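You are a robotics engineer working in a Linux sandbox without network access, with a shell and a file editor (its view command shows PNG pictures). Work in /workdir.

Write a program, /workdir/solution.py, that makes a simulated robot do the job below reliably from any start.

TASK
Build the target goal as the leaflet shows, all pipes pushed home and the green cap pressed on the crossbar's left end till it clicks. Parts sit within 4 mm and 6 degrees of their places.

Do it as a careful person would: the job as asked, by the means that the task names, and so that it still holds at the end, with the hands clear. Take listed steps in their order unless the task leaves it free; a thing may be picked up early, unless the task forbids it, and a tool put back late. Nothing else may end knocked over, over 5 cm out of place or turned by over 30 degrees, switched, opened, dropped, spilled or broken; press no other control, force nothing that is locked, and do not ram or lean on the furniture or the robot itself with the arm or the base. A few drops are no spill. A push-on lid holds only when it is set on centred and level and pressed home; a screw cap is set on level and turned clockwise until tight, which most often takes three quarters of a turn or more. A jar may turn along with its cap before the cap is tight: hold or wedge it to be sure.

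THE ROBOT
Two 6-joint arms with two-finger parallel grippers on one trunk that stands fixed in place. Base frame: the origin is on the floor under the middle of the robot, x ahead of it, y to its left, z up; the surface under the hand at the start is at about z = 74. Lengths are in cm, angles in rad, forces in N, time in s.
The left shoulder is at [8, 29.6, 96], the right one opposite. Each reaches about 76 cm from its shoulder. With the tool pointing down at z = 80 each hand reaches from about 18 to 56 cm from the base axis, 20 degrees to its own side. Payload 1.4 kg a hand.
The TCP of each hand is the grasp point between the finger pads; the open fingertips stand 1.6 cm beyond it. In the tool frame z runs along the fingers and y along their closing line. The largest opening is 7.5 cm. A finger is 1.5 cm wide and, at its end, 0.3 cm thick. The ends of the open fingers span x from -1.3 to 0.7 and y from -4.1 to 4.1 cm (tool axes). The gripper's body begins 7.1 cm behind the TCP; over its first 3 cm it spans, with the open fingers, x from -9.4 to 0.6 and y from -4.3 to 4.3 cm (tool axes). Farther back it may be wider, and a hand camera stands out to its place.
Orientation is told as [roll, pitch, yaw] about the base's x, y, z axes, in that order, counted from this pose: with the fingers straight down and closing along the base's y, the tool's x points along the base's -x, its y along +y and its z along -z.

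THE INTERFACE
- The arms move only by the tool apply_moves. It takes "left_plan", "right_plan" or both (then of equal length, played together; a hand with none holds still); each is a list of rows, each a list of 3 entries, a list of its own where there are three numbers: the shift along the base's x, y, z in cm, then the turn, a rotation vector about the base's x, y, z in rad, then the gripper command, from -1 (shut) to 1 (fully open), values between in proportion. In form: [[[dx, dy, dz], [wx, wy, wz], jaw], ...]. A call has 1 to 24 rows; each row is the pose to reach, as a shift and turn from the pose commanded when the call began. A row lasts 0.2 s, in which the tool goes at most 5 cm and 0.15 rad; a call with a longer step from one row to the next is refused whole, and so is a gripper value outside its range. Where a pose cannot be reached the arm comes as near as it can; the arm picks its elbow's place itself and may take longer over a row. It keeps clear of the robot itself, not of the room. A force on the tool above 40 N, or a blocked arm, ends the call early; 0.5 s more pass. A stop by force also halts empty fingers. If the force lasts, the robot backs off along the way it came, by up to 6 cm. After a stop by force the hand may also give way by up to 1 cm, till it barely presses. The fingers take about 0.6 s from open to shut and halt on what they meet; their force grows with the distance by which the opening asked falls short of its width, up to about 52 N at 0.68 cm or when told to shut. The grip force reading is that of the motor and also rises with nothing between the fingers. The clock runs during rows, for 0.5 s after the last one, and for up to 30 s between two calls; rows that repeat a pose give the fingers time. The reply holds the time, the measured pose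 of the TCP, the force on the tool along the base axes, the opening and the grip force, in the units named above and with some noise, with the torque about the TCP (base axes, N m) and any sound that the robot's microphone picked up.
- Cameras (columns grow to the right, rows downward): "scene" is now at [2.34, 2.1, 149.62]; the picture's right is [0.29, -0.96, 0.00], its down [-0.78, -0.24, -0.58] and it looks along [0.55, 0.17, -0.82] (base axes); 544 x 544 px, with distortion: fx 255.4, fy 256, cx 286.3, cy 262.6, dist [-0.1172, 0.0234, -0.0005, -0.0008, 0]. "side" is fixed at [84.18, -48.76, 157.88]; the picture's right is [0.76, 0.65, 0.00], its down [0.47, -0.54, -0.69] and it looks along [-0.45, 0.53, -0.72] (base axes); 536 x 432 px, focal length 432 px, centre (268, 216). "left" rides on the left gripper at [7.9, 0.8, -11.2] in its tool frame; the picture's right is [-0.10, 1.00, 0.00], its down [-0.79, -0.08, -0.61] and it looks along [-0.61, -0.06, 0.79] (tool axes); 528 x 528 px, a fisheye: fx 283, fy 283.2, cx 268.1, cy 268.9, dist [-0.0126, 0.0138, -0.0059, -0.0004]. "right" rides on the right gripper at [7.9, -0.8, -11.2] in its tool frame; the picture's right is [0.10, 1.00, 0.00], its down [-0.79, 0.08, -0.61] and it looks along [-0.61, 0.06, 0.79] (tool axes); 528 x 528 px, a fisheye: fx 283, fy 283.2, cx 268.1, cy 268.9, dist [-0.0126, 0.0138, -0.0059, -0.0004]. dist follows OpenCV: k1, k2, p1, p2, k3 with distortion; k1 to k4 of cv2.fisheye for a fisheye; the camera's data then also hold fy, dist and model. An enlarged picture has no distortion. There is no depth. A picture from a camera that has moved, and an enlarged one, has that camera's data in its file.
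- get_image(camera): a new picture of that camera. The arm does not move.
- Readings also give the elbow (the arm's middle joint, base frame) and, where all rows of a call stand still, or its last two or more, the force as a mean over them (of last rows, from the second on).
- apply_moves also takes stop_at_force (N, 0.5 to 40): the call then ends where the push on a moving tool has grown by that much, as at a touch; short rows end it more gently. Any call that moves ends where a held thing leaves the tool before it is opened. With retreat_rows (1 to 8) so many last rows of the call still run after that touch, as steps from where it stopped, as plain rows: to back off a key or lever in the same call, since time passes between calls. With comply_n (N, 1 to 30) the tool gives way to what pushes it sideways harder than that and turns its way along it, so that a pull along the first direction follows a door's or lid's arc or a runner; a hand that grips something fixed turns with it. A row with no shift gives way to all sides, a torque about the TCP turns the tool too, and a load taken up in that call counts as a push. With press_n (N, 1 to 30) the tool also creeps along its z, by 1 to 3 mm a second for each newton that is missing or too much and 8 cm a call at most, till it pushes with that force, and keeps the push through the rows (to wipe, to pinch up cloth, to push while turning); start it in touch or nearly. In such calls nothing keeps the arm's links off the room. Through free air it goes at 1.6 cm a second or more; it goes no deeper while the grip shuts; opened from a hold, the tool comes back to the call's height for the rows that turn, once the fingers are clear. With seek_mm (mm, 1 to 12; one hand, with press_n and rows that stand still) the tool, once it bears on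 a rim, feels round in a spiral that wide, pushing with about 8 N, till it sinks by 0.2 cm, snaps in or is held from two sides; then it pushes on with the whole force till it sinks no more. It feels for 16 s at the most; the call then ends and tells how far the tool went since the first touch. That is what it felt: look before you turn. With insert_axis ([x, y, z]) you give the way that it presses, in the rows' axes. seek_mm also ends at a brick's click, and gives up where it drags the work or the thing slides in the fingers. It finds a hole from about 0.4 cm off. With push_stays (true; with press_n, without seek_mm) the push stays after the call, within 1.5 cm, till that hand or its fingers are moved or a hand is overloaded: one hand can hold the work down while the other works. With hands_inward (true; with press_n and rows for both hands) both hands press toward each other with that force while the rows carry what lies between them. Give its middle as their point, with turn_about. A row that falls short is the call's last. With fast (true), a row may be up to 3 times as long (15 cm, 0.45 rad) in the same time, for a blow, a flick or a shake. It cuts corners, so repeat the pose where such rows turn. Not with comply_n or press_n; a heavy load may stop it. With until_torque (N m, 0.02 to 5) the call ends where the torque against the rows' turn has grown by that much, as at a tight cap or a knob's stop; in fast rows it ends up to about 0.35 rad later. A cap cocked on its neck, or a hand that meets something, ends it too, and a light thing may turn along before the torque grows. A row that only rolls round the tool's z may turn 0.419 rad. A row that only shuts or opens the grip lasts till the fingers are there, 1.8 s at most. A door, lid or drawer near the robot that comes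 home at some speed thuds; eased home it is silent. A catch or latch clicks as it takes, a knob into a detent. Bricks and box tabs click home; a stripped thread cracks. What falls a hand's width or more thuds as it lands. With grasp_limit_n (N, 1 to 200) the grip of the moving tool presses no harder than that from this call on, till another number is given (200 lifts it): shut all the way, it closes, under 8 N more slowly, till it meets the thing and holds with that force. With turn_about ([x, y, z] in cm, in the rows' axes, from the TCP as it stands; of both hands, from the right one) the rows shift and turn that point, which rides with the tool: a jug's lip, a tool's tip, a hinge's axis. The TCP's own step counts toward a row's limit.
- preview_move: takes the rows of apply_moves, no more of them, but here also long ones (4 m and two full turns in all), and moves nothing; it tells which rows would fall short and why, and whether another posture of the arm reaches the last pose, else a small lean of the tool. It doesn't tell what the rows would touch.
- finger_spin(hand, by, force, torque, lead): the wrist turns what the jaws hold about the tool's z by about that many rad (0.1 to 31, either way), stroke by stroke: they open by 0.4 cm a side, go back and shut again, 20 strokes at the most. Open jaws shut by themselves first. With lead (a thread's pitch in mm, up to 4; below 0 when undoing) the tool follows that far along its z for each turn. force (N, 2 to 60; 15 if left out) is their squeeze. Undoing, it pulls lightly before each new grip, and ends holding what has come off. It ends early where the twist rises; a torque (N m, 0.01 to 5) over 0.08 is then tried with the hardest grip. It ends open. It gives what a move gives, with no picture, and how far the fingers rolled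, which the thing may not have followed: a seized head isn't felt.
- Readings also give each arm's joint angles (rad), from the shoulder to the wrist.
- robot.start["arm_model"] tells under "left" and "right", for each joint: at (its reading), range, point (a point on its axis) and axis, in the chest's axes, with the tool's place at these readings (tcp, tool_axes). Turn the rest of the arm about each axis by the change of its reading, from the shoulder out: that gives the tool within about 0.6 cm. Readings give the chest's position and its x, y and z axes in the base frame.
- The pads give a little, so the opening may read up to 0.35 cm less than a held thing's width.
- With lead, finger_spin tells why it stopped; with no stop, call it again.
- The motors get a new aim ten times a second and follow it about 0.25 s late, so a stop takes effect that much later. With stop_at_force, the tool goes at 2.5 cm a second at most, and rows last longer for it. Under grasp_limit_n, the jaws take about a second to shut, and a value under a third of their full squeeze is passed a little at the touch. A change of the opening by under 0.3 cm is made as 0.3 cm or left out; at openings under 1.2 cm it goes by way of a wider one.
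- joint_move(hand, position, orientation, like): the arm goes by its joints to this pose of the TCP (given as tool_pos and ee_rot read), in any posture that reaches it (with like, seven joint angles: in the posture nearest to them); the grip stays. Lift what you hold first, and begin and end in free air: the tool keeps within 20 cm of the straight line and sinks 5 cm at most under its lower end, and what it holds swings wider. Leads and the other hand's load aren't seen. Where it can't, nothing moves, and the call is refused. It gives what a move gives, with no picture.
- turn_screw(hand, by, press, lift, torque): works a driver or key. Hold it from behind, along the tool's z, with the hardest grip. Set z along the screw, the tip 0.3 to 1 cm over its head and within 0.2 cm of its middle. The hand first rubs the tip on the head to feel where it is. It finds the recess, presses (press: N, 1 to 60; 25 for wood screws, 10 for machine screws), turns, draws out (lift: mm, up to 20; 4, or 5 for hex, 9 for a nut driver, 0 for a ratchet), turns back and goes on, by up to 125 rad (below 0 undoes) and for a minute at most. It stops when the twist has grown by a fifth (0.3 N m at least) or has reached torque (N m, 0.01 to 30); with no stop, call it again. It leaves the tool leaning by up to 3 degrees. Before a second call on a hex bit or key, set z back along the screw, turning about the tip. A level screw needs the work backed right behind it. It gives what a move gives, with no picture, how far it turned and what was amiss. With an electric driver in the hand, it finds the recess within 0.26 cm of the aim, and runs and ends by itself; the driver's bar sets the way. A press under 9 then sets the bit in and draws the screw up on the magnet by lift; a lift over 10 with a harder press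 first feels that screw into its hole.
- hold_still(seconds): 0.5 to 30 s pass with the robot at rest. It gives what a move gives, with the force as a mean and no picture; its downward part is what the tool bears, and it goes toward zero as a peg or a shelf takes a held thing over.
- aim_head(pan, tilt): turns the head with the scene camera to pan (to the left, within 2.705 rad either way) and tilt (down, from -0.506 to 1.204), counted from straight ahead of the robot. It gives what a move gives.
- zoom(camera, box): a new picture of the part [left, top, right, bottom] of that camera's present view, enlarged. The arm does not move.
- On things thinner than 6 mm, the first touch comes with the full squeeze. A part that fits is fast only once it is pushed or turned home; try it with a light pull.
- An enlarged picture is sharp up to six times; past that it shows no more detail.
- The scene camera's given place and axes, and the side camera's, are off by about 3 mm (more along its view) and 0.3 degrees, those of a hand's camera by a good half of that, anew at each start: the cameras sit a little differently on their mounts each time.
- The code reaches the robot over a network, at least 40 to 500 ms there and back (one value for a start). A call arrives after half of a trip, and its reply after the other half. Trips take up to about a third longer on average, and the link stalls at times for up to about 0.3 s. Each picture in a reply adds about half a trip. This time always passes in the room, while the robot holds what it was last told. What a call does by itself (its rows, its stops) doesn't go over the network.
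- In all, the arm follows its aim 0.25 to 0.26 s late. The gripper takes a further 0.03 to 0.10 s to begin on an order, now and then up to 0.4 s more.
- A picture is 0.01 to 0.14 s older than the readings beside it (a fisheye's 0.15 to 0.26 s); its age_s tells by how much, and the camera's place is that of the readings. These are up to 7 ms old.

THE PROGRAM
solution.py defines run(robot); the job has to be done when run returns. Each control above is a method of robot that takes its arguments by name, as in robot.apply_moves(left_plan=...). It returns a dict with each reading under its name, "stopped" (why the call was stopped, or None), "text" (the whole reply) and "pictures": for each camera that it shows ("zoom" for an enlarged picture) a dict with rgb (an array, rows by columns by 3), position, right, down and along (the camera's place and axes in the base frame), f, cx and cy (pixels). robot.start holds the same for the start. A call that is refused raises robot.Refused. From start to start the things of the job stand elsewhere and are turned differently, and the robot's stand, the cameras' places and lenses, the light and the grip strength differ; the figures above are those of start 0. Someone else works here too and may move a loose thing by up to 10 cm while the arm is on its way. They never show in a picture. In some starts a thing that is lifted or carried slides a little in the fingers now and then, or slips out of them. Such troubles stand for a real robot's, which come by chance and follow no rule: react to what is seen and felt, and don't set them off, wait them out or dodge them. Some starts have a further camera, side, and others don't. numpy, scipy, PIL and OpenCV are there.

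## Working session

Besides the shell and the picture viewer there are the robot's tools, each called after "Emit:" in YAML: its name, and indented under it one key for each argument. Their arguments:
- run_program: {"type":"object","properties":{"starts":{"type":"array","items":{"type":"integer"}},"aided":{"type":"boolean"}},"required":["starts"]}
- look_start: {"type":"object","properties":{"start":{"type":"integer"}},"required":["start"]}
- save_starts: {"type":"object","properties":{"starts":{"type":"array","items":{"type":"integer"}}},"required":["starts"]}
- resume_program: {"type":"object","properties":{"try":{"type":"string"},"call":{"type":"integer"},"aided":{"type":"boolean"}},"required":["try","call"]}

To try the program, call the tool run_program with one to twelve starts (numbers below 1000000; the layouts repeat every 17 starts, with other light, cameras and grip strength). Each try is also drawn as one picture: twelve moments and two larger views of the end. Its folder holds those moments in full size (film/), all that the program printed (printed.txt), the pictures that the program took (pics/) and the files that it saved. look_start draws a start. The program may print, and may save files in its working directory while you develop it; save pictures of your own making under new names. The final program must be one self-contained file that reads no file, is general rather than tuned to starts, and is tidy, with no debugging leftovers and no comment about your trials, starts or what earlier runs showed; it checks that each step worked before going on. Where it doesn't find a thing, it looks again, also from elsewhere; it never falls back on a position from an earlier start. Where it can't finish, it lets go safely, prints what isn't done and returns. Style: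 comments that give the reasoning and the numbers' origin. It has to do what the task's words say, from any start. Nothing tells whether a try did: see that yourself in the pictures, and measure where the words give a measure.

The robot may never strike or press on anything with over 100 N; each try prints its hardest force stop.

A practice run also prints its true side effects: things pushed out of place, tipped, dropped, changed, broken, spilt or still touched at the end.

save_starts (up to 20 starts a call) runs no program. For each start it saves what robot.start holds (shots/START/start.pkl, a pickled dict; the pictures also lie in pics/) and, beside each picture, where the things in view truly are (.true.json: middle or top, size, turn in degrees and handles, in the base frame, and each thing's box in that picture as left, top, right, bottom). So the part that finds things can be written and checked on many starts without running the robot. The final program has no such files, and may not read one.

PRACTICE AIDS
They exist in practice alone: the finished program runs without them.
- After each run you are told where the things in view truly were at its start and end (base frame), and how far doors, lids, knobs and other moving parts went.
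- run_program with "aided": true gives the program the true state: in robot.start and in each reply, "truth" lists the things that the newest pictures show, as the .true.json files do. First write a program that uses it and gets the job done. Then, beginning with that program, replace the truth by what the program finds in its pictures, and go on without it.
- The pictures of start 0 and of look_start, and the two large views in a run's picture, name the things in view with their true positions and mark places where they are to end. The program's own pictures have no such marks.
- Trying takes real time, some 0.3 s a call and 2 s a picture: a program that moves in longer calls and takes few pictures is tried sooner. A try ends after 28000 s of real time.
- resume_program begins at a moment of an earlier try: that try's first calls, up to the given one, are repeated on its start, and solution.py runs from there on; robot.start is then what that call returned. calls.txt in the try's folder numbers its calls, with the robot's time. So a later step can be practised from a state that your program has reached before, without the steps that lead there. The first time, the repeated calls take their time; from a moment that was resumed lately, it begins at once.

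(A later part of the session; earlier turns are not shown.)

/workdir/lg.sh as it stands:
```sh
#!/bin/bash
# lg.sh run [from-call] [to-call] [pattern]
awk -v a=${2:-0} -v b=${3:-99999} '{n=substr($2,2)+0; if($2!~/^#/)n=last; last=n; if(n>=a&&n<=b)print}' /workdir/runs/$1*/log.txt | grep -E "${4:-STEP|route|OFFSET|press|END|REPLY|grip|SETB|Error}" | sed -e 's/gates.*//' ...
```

```bash
cd /workdir; W=220 ./lg.sh 040_start160 925 970 "STEP|route|SETB|LOST|search|grip|move|view"; grep "search green" runs/040_start160/log.txt runs/040_start177/log.txt runs/039_start143/log.txt runs/038_start126/log.txt | cut -c1-130
```

```text
#926 view r283 n2 frame:71/23 net:81/64 yellow:56/30 blueta:68/45 pad:94/47 tee:75/40 blackc:72/57
#926 view r509 n2 frame:77/51 net:97/88 yellow:87/35 blueta:85/71 pad:94/62 tee:86/57 blackc:61/27
#926 view s1537 n2 frame:79/61 net:93/35 yellow:92/75 blueta:90/73 orange:93/50 pad:97/43 tee:76/58 blackc:74/18
#926 view s1486 n1 frame:78/67 net:92/49 orange:91/75 pad:95/52 tee:89/78 blackc:71/24
#926 view l916 n2 frame:70/50 net:88/80 blueta:90/50 orange:100/50 tee:76/60 blackc:74/50
#926 view l1263 n1 pad:95/50 tee:88/73
#926 view r283 r509 s1537 s1486 l916 l1263 n1 crossb:93/48
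#927 move right 4 [ 52.2 -28.21 95.6 ] err [-0.03 -0.01 -0.05] dq [27 -8 0 10 20 35] e [-1 2 0 2 -2 0] F [-1. -0. 0.]
#933 view r283 n2 frame:70/32 net:82/80 yellow:57/24 blueta:65/48 pad:89/31 tee:74/49 blackc:49/17
#933 view r528 n1 frame:81/69 net:96/81 yellow:84/49 blueta:87/71 pad:94/60 tee:88/77 blackc:63/24
#933 view s1537 n1 frame:79/64 net:95/50 yellow:92/78 blueta:89/73 orange:93/50 pad:97/43 tee:92/63 blackc:74/18
#933 view s1486 n2 frame:81/71 net:92/49 orange:90/71 pad:96/52 tee:88/78 blackc:71/15
#933 view l919 n2 net:88/80 blueta:96/50 orange:100/50 tee:77/65 blackc:75/50
#933 view l1263 n1 pad:95/50 tee:87/71
#933 view r283 r528 s1537 s1486 l919 l1263 n1 crossb:92/48
#934 move right 6 [ 52.24 -25.17 95.61] err [-0.04 0.11 -0.03] dq [ 75 -35 51 -67 35 83] e [ 2 1 -2 4 0 1] F [ 0. -0. 0.]
#935 move right 5 [ 52.25 -22.41 95.54] err [-0.06 -0. -0.1 ] dq [ 70 -23 37 -58 34 77] e [-1 2 2 0 -3 -2] F [-1. -1. 0.]
#938 view r283 n2 leafle:99/85 frame:82/38 net:80/61 yellow:69/32 blueta:77/46 orange:77/45 pad:86/39 pad:92/34 tee:75/13 blackc:71/45 blackc:84/63
#938 view s958 n2 leafle:98/50 frame:68/32 net:92/10 yellow:90/72 blueta:87/73 orange:90/72 pad:94/43 pad:93/45 tee:80/56 tee:71/39 blackc:75/47 blackc:80/50
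#938 view l283 n2 leafle:97/87 frame:64/49 net:78/55 blueta:78/52 orange:64/27 pad:77/51 pad:85/70 tee:70/44 tee:49/13 blackc:58/9
#938 view r283 s958 l283 n2 crossb:89/41
#939 grip right (4.54,) 4.52 0.0
#940 move right 4 [ 50.19 -24.67 98.73] err [ 0. 0.02 -0.08] dq [-67 -88 -21 150 -30 -73] e [ 0 -1 7 -10 -2 0] F [-0. 0. 1.]
#943 view r283 n2 leafle:98/80 frame:73/33 net:75/62 yellow:65/40 blueta:66/49 orange:80/45 pad:89/50 pad:85/44 tee:64/24 blackc:61/30 blackc:82/58
#943 view s958 n2 leafle:98/50 frame:68/29 net:91/6 yellow:89/72 blueta:89/78 orange:90/67 pad:93/43 pad:91/45 tee:88/56 tee:71/26 greenc:97/78 blackc:82/56 blackc:80/50
#943 view l283 n2 leafle:97/87 frame:65/51 net:78/55 blueta:81/52 orange:64/27 pad:79/51 pad:83/54 tee:70/48 tee:47/6 blackc:66/20
#943 view r283 s958 l283 n2 crossb:84/46
#943 STEP 15 green cap
#944 view s833 n2 leafle:98/50 frame:69/37 net:89/7 yellow:91/75 blueta:84/60 orange:90/69 pad:90/34 pad:91/27 crossb:96/50 tee:75/49 tee:64/25 greenc:97/75 blackc:82/48 blackc:87/50
#944 route green cap [ 76.7 -33.62 74.77] pick right at[-1.1 0. 2.1] z[ 0.8 0. -0.6] x[-0.6 0. -0.8] w2.8 1.4s
#945 move left 20 [ 22.79 32.48 131.92] err [-0.13 -0.09 0.22] dq [-540 -783 -662 1132 358 193] e [ 20 4 -14 7 18 3] F [-1. -1. 1.]
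#947 move right 23 [ 72.19 -33.87 78.81] err [ 0.16 -0.02 0.19] dq [ 110 853 -681 -602 532 -1471] e [ 0 2 -9 3 1 -2] F [ 2. -0. -0.]
#948 view r906 n1 leafle:98/50
#948 view r906 n3 greenc:48/5
#949 move right 5 [ 75.54 -33.5 75.61] err [-0.09 0.11 -0.25] dq [ 15 289 -471 187 43 42] e [ 2 4 -1 3 1 -1] F [-0. -0. -1.]
#950 view r741 n3 leafle:94/50
#950 view r741 n3 greenc:5/5
#951 move right 2 [ 75.74 -33.35 75.96] err [ 0.16 0.1 -0.14] dq [ 8 -65 89 -37 -1 10] e [ 1 9 -9 -6 -1 4] F [-1. -0. -1.]
#952 view r724 n1 leafle:95/50
#952 view r724 n3 greenc:7/5
#953 move right 1 [ 75.64 -33.33 76.17] err [-0.03 0.15 0.16] dq [ 1 33 -71 42 5 -1] e [ 3 -10 16 -8 2 -2] F [-2. 1. -0.]
#954 view r721 n2 leafle:95/50
#954 view r721 n3 greenc:7/5
#955 grip right (0, 200) 0.0 40.7
#955 SETBACK the fingers missed the green cap
#956 grip right (1.8,) 1.82 0.0
#957 move right 3 [ 72.45 -33.05 79.99] err [ 0.21 -0.03 0.59] dq [ -3 -281 458 -176 -3 -2] e [-1 -6 -5 2 -2 -3] F [-0. -1. -0.]
#958 view s833 n2 leafle:100/50 frame:68/28 net:88/37 yellow:92/75 blueta:84/64 orange:90/69 pad:91/32 pad:91/27 crossb:93/60 tee:81/62 tee:69/36 greenc:5/9 blackc:78/27 blackc:81/52
#958 route green cap [ 76.71 -33.6 74.79] pick right at[-1.1 0. 2.1] z[ 0.8 0. -0.6] x[-0.6 0. -0.8] w2.8 4.6s
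#959 move right 3 [ 72.16 -33.56 78.66] err [ 0.05 0.04 -0.03] dq [-10 20 6 -9 -2 -2] e [ 0 1 1 -6 -5 -3] F [-3. 1. -1.]
#960 view r925 n1 leafle:91/49
#960 view r925 n3 greenc:82/55
#961 move right 2 [ 74.86 -33.04 78.76] err [ 0.08 0.11 -0. ] dq [ -2 178 -369 212 -37 -32] e [ 2 0 4 -9 2 4] F [-3. 1. 0.]
#961 SETBACK a straight move is out of reach
#962 view s845 n2 leafle:100/50 frame:63/24 net:88/34 yellow:90/75 blueta:86/73 orange:91/76 pad:90/32 pad:93/41 crossb:94/61 tee:93/77 tee:66/24 blackc:71/33 blackc:78/31
#962 SETBACK no way to bring the green cap to its place
#963 view s845 n2 leafle:100/50 frame:64/24 net:88/34 yellow:90/75 blueta:85/73 orange:90/70 pad:90/32 pad:94/41 crossb:94/58 tee:90/64 tee:65/24 blackc:71/33 blackc:78/48
#963 SETBACK no way to bring the green cap to its place
#964 view s845 n2 leafle:100/50 frame:64/17 net:87/34 yellow:92/75 blueta:85/73 orange:90/70 pad:90/40 pad:91/41 crossb:94/67 tee:88/63 tee:66/24 blackc:70/33 blackc:70/30
#964 SETBACK no way to bring the green cap to its place
#965 view s845 n2 leafle:100/50 frame:64/20 net:87/34 yellow:91/75 blueta:86/73 orange:90/70 pad:89/32 pad:92/41 crossb:95/67 tee:92/77 tee:65/24 blackc:74/45 blackc:74/48
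#965 SETBACK no way to bring the green cap to its place
#966 view s845 n2 leafle:100/50 frame:64/27 net:87/34 yellow:90/75 blueta:87/74 orange:91/75 pad:91/32 pad:93/41 crossb:94/67 tee:93/77 tee:68/24 blackc:74/45 blackc:78/48
#966 SETBACK no way to bring the green cap to its place
#967 view s845 n2 leafle:100/50 frame:63/27 net:87/34 yellow:90/75 blueta:85/73 orange:90/70 pad:90/40 pad:91/41 crossb:93/57 tee:87/64 tee:66/24 blackc:71/33 blackc:74/30
#967 SETBACK no way to bring the green cap to its place
#969 move right 31 [ 24.32 -32.8 131.33] err [-0.16 -0.1 -0.19] dq [ -87 -1926 495 963 89 83] e [ 8 -6 7 3 19 8] F [-0. 0. -2.]
#970 view s1038 n2 leafle:99/50 frame:70/37 net:90/51 yellow:93/75 blueta:87/72 orange:92/74 pad:91/32 pad:92/44 crossb:97/74 tee:86/66 tee:70/41 greenc:98/88 blackc:75/29 blackc:76/45
runs/040_start160/log.txt: 773 #8 search green cap True [ 75.86 -32.79  75.24] z [-0. -0.  1.] [0.91 0.92 0.   0.   0.92] 0s
runs/040_start177/log.txt: 761 #8 search green cap True [ 75.5  -33.45  75.34] z [-0.  0.  1.] [0.92 0.93 0.   0.   0.93] 1s
runs/039_start143/log.txt: 738 #8 search green cap True [ 75.68 -33.16  75.27] z [0. 0. 1.] [0.9  0.88 0.   0.   0.9 ] 1s
runs/038_start126/log.txt: 504 #8 search green cap True [ 75.6  -32.61  75.25] z [ 0. -0.  1.] [0.93 0.93 0.   0.   0.93] 1s
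```

```bash
cd /workdir; W=200 ./lg.sh 040_start177 630 870 "STEP|route|SETB|LOST|search|grip|END|REPLY|press"
```

```text
#630 route pad [45.08 41.51 79.26] pick left at[-0.2 0. 7.4] z[ 0.5 0. -0.9] x[-0.9 0. -0.5] w4.0 1.4s
#638 grip left (0, 15) 3.95 15.2
#640 route pad [44.98 41.09 83.8 ] put 0.9s
#645 grip left (5.72,) 5.74 0.1
#646 route pad [44.46 -6.81 79.44] pick right at[-0.1 0. 7.4] z[ 0.7 0. -0.7] x[-0.7 0. -0.7] w4.0 1.7s
#656 grip right (0, 15) 3.86 9.2
#658 route pad [44.44 -6.73 83.66] fit 0.9s
#680 press 4 F [0.1 0.3 2.3] [-0.15 0.08 -0.15] [ 0.09 0.26 -0. ] 3.84
#681 press 1.0 F [-0.5 0.2 1.4] [-0.08 0.09 -0.03] [ 0.13 0.08 -0. ] 3.84
#682 press 0 F [ 0.2 -0.1 0.8] [-0.1 0.14 -0.03] [ 0.21 0.1 -0. ] 3.84
#685 grip right (5.64,) 5.63 0.1
#688 END [-0.08 0.12 0.01] [ 0.16 0.19 -0. ]
#688 STEP 12 tee
#689 route tee [ 48.94 -28.76 76.96] pick right at[-0.2 0. 3.7] z[ 0.3 0. -1. ] x[-1. 0. -0.3] w4.4 1.3s
#698 grip right (0, 200) 4.34 54.1
#700 route tee [ 48.86 -28.66 81.17] put 1.1s
#702 REPLY ['stopped in row 1 (right hand): the held thing left the tool; the commanded pose is now the measured one'] stopped in row 1 (right hand): the held thing left the tool; the commanded pose i
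#702 SETBACK stopped in row 1 (right hand): the held thing left the tool; the commanded pose is now the measured one
#704 grip right (0, 200) 0.0 41.7
#704 LOST tee [45.58 -6.91 81.04]
#705 grip right (1.8,) 1.79 0.1
#712 search tee False [45.58 -6.91 81.04] z [-0.04 -0.02 1. ] [0.53 0.5 0.26 0.16 0. 0.25 0.16 0. 0. 0. 0. 0. 0.29 0.26 0. ] 16s
#712 search tee True [40.84 0.55 75.81] z [-0. 0.01 1. ] [0.53 0.52 0.25 0. 0.26 0.17 0. 0. 0.15 0. 0. 0. 0.23 0.24 0. 0.52] 18s
#712 route tee [40.84 0.55 75.81] pick left at[-0.1 0. 3.7] z[ 0.7 0. -0.7] x[-0.7 0. -0.7] w4.4 1.4s
#715 LOST tee [40.84 0.55 75.81]
#715 SETBACK the tee is not where it was
#721 search tee False [40.84 0.55 75.81] z [-0. 0.01 1. ] [0.18 0.17 0.57 0.25 0.52 0.26 0.13 0.23 0. 0. 0. 0. 0.24 0. 0. ] 16s
#721 search tee False [53.35 8.01 94.86] z [0. 0. 1.] [0.17 0.52 0.15 0. 0. 0.26 0. 0.15 0. 0. 0. 0. 0.25 0.26 0. 0. ] 17s
#725 search tee False [53.35 8.01 94.86] z [0. 0. 1.] [0. 0. 0. 0.19 0. 0. 0. 0.13 0. 0. 0. ] 5s
#725 search tee False [53.35 8.01 94.86] z [0. 0. 1.] [0. 0. 0. 0. 0. 0.17 0. 0. 0. 0. 0. ] 4s
#730 search tee False [53.35 8.01 94.86] z [0. 0. 1.] [0. 0.35 0. 0. 0. 0.46 0. 0.59 0. 0. 0. ] 6s
#730 search tee False [70.5 34.73 76.67] z [-0.2 -0.97 0.12] [0. 0. 0.37 0.59 0. 0.59 0.56 0. 0. 0. 0. 0. ] 6s
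#735 search tee False [70.5 34.73 76.67] z [-0.2 -0.97 0.12] [0. 0. 0. 0. 0. 0. 0.21 0.22 0. 0. 0. ] 3s
#735 search tee False [70.5 34.73 76.67] z [-0.2 -0.97 0.12] [0. 0. 0. 0. 0. 0. 0. 0.25 0. 0. 0. ] 4s
#739 search tee False [70.5 34.72 76.67] z [-0.2 -0.97 0.12] [0. 0. 0. 0. 0. 0. 0. 0. 0. 0.21 0. ] 5s
#739 search tee False [70.5 34.72 76.67] z [-0.2 -0.97 0.12] [0 0 0 0 0 0 0 0 0 0 0] 5s
#745 search tee False [70.52 34.7 76.67] z [-0.2 -0.97 0.12] [0.61 0.47 0. 0.47 0.22 0.46 0.43 0.63 0.54 0. 0. ] 4s
#745 search tee True [18.9 36.95 77.05] z [-0.47 0.88 0. ] [0.61 0.53 0.47 0. 0.38 0.5 0.45 0.21 0.49 0. 0. 0.61] 6s
#745 route tee [ 41.5 -28.45 76.99] pick right at[-0.2 0. 3.7] z[ 0.3 0. -1. ] x[-1. 0. -0.3] w4.4 1.3s
#751 grip right (0, 200) 4.34 53.7
#753 route tee [ 41.36 -28.58 81.23] put 1.1s
#758 grip right (6.14,) 6.13 0.1
#759 route tee [44.65 -6.81 76.69] pick left at[-0.1 0. 3.7] z[ 0.7 0. -0.7] x[-0.7 0. -0.7] w4.4 1.4s
#769 grip left (0, 200) 4.34 53.9
#771 route tee [44.59 -6.77 80.89] fit 1.1s
#789 press 4 F [ 1.8 -1. 6.3] [ 0.02 -0.03 1.97] [-0.1 0.34 0.35] 4.34
#792 press 4 F [ 1.2 -0.7 6.1] [ 0.04 -0.01 2.12] [-0.33 0.14 0.43] 4.34
#793 press 8 F [ 1.9 -1. 7.6] [-0.06 0.02 1.91] [-0.25 0.36 0.38] 4.34
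#794 press 12 F [ 0.7 -0.4 12.9] [-0.19 0.1 1.54] [-0.05 0.62 0.34] 4.34
#795 press 16 F [ 0.6 -0.2 14.8] [-0.34 0.13 1.15] [0.05 0.77 0.28] 4.34
#796 press 20 F [ 1.3 -0.4 16.2] [-0.58 0.28 -0.1 ] [0.71 1.87 0.27] 4.34
#797 press 20 F [-0.4 -0.3 20.3] [-0.65 0.31 -0.63] [0.58 1.63 0.25] 4.34
#798 press 20 F [-0.4 -0.1 21.2] [-0.65 0.31 -0.74] [0.47 1.44 0.24] 4.34
#799 press 24 F [-0.2 0.1 23.7] [-0.68 0.35 -1.14] [0.59 1.5 0.15] 4.34
#800 press 27.35069678983266 F [-0.6 0.7 27.7] [-0.67 0.4 -1.3 ] [0.67 1.39 0.24] 4.34
#801 press 6.837674197458165 F [-1.3 0.6 11.8] [-0.08 0.08 -0.23] [-0.38 -0.51 0.4 ] 4.34
#802 press 0 F [-1.7 1.1 0.8] [ 0.01 0.07 -0.08] [-0.42 -0.75 0.47] 4.34
#805 grip left (6.14,) 6.13 0.0
#808 END [-0.04 0.06 0. ] [-0.36 0.44 0.85]
#808 STEP 13 tee
#809 route tee [18.9 36.97 77.04] pick left at[ 0.3 -0.5 0.7] z[-0.4 0.8 0.5] x[-0.2 0.4 -0.9] w2.8 1.4s
#821 grip left (0, 200) 0.0 41.9
#821 LOST tee [18.9 36.97 77.04]
#821 SETBACK the fingers missed the tee
#822 grip left (1.8,) 1.79 0.1
#829 search tee False [18.9 36.97 77.04] z [-0.47 0.88 0. ] [0.24 0.51 0.26 0. 0.15 0.26 0. 0.17 0. 0. 0. 0. 0. 0.36 0. ] 19s
#829 search tee True [52.57 5.87 94.1 ] z [ 0. -0. 1.] [0.51 0.26 0.27 0.24 0.23 0. 0.24 0.15 0. 0. 0. 0. 0. 0.39 0. 0.4 ] 19s
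#829 route tee [52.57 5.87 94.1 ] pick right at[-0. 0. 3.7] z[ 0.9 0. -0.5] x[-0.5 0. -0.9] w4.4 1.3s
#836 grip right (0, 200) 4.34 54.3
#838 route tee [51.7 5.31 94.35] fit 1.3s
#848 SETBACK the tee cannot be made out at its place
#849 grip right (0, 200) 4.37 54.1
#850 route tee [ 50.9 -22.31 96.74] fit 1.2s
#861 SETBACK the tee cannot be made out at its place
#862 grip right (0, 200) 4.34 54.3
#863 route tee [ 50.18 -20.21 96.09] fit 1.2s
```

View /workdir/runs/040_start177/film.png

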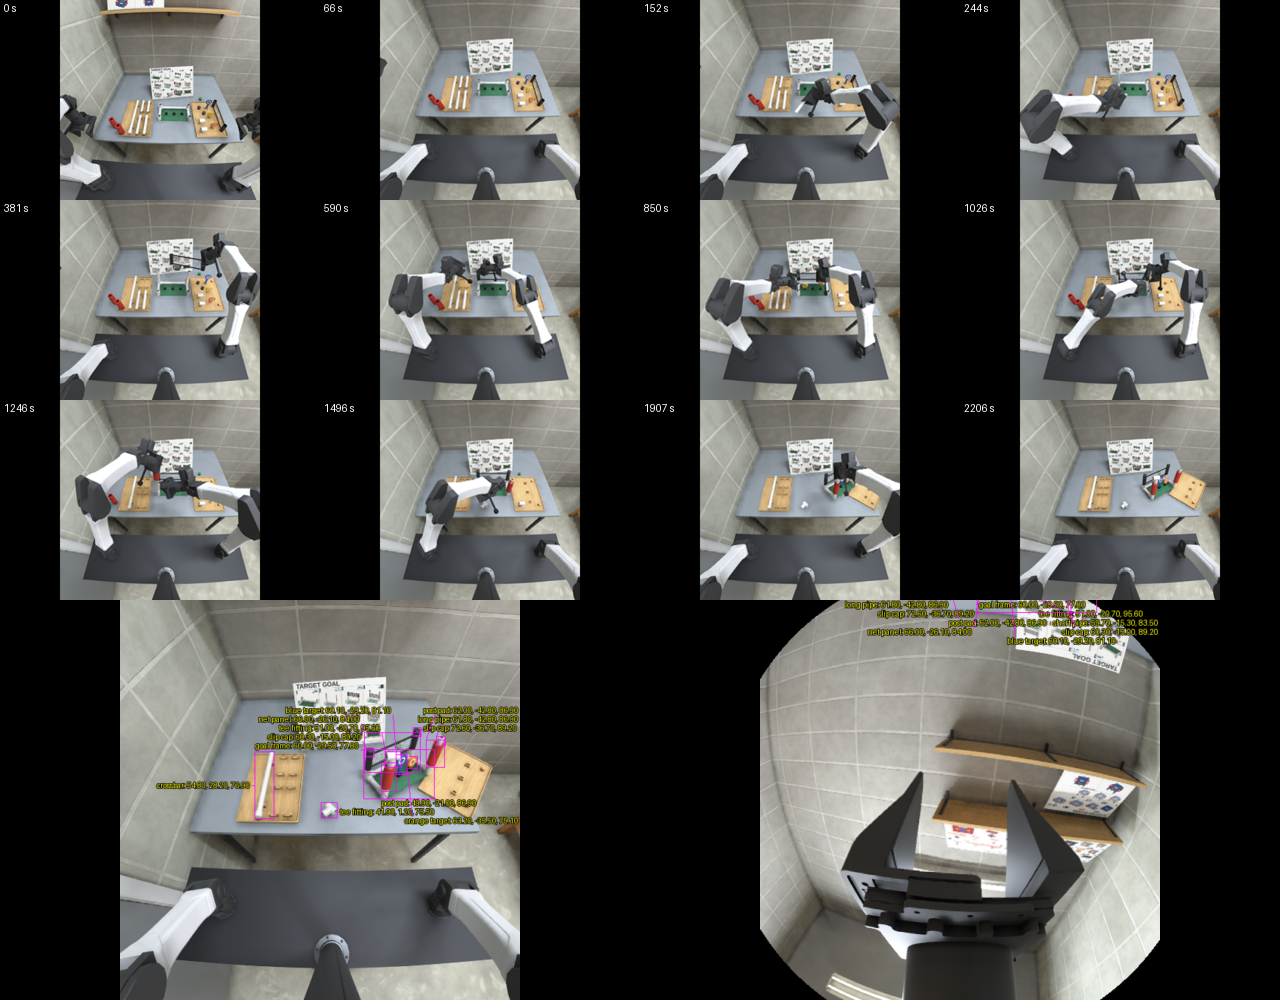

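```bash
cd /workdir; cat tmp/pp.py; cat replay.py; cat tmp/hk_ho.py; ls runs/040_start177/pics | wc -l; python3 - 040_start177 512 3 711 715 719 < tmp/pp.py; cp tmp/m.png tmp/m1.png; python3 - 040_start160 400 3 944 948 950 952 958 960 < tmp/pp.py
```

```text
# pp.py run size cols n1 n2 ... : montage of raw pictures
import sys; from replay import picmap; import glob,subprocess
d=glob.glob('runs/'+sys.argv[1]+'*')[0]; calls,pm=picmap(d)
from PIL import Image,ImageDraw
size,cols=int(sys.argv[2]),int(sys.argv[3]); ns=[int(x) for x in sys.argv[4:] if int(x) in pm]
im=Image.new('RGB',(size*cols,size*((len(ns)+cols-1)//cols)))
for i,n in enumerate(ns):
    p=Image.open(pm[n][:-4]+'png').convert('RGB').resize((size,size),Image.LANCZOS); ImageDraw.Draw(p).text((2,2),str(n),fill='yellow'); im.paste(p,(i%cols*size,i//cols*size))
im.save('tmp/m.png')
"""replay.py run from_call stop1,stop2,...  : replays recorded replies through the run's own code; pickles the job just before the given calls"""
import os; os.environ.setdefault('OPENBLAS_NUM_THREADS','1')
import sys,glob,json,pickle,numpy as np
from PIL import Image
def picmap(d):
    calls,_=pickle.load(open(d+'/calls.pkl','rb'))
    fs=sorted([f for f in glob.glob(d+'/pics/*.json') if not os.path.basename(f).startswith('000_')],key=lambda f:int(os.path.basename(f).split('_')[0]))
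    ns=[c[0] for c in calls if c[3]['pictures']]
    return calls,dict(zip(ns,fs[len(fs)-len(ns):]))
if __name__=='__main__':
    d=os.path.abspath(glob.glob('runs/'+sys.argv[1]+'*')[0]); stops=[int(x) for x in sys.argv[2].split(',')]
    calls,pm=picmap(d); calls={c[0]:c for c in calls}
    G={'__name__':'sol'}; exec(compile(open(d+'/solution_used.py').read(),'sol','exec'),G)
    os.makedirs('tmp/rp',exist_ok=True); os.chdir('tmp/rp')
    class Done(BaseException): pass
    J=[None]
    class Fake:
        start=pickle.load(open(d+'/start.pkl','rb'))
        class Refused(Exception): pass
        def __getattr__(s,name):
            def f(**k):
                n=G['Tap'].n+1
                if n in stops:
                    G['_P'](open('../st_%s_%d.pkl'%(sys.argv[1],n),'wb')).dump((J[0],n,0)); stops.remove(n)
                    if not stops or any(n<c<min(stops) for c in cps): raise Done
                c=calls[n]; assert c[1]==name,(n,name,c[1])
                r=dict(c[3]); r['pictures']={a:dict(v,rgb=np.array(Image.open(pm[n][:-4]+'png').convert('RGB'))) for a,v in r['pictures'].items()}
                return r
            return f
    cps=[int(f[-8:-4]) for f in glob.glob(d+'/cp_*.pkl')]
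    G['Room'].study=G['Room'].study.__closure__[2].cell_contents
    if os.environ.get('HOOK'): exec(open('/workdir/'+os.environ['HOOK']).read(),G)
    while stops:
        tap=G['Tap'](Fake()); c=[c for c in cps if c<min(stops)]
        if c: J[0],G['Tap'].n,tag=G['_load'](d+'/cp_%04d.pkl'%max(c),tap); job=J[0]
        else:
            job=tag=None; init=G['Worker'].__init__
            def i2(s,r): init(s,r); J[0]=s
            G['Worker'].__init__=i2
        try: G['experiment'](tap,job,tag)
        except Done: pass
def _dense(s,arm,part,grasp,hand=None):
    giver=part.holder; tool=part.pose@grasp.tool
    rel=inv(giver.hand.pose)@tool
    pts=skin_of(fingers_shape(round(grasp.width+FINGER_ROOM,1)),.15); o=[]
    for still in (giver.opening,giver.opening+FINGER_ROOM):
        o.append(min(distance_to(fingers_shape(round(still,1)),apply(backed(rel,by),pts)).min() for by in np.linspace(0,4.5,31)))
    shut=skin_of(fingers_shape(round(grasp.width,1)),.15)
    o.append(distance_to(fingers_shape(round(giver.opening,1)),apply(rel,shut)).min())
    o.append(min(distance_to(fingers_shape(round(giver.opening+FINGER_ROOM,1)),apply(shift(by*Z)@rel,shut)).min() for by in np.linspace(0,4.5,31)))
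    return np.array(o),rel
def _rb(s,arm,part,grasp):
    if part.holder:
        o,rel=_dense(s,arm,part,grasp)
        print('#%d'%Tap.n,part.name,'in(shut giver, open giver) close out',o,flush=True)
        pickle.dump((part.name,inv(part.value),part.holder.width,grasp.tool,grasp.width),open('/workdir/tmp/ho_%s_%d.pkl'%(sys.argv[1],Tap.n),'wb'))
wrap(Worker,'reach',before=_rb)
856
```

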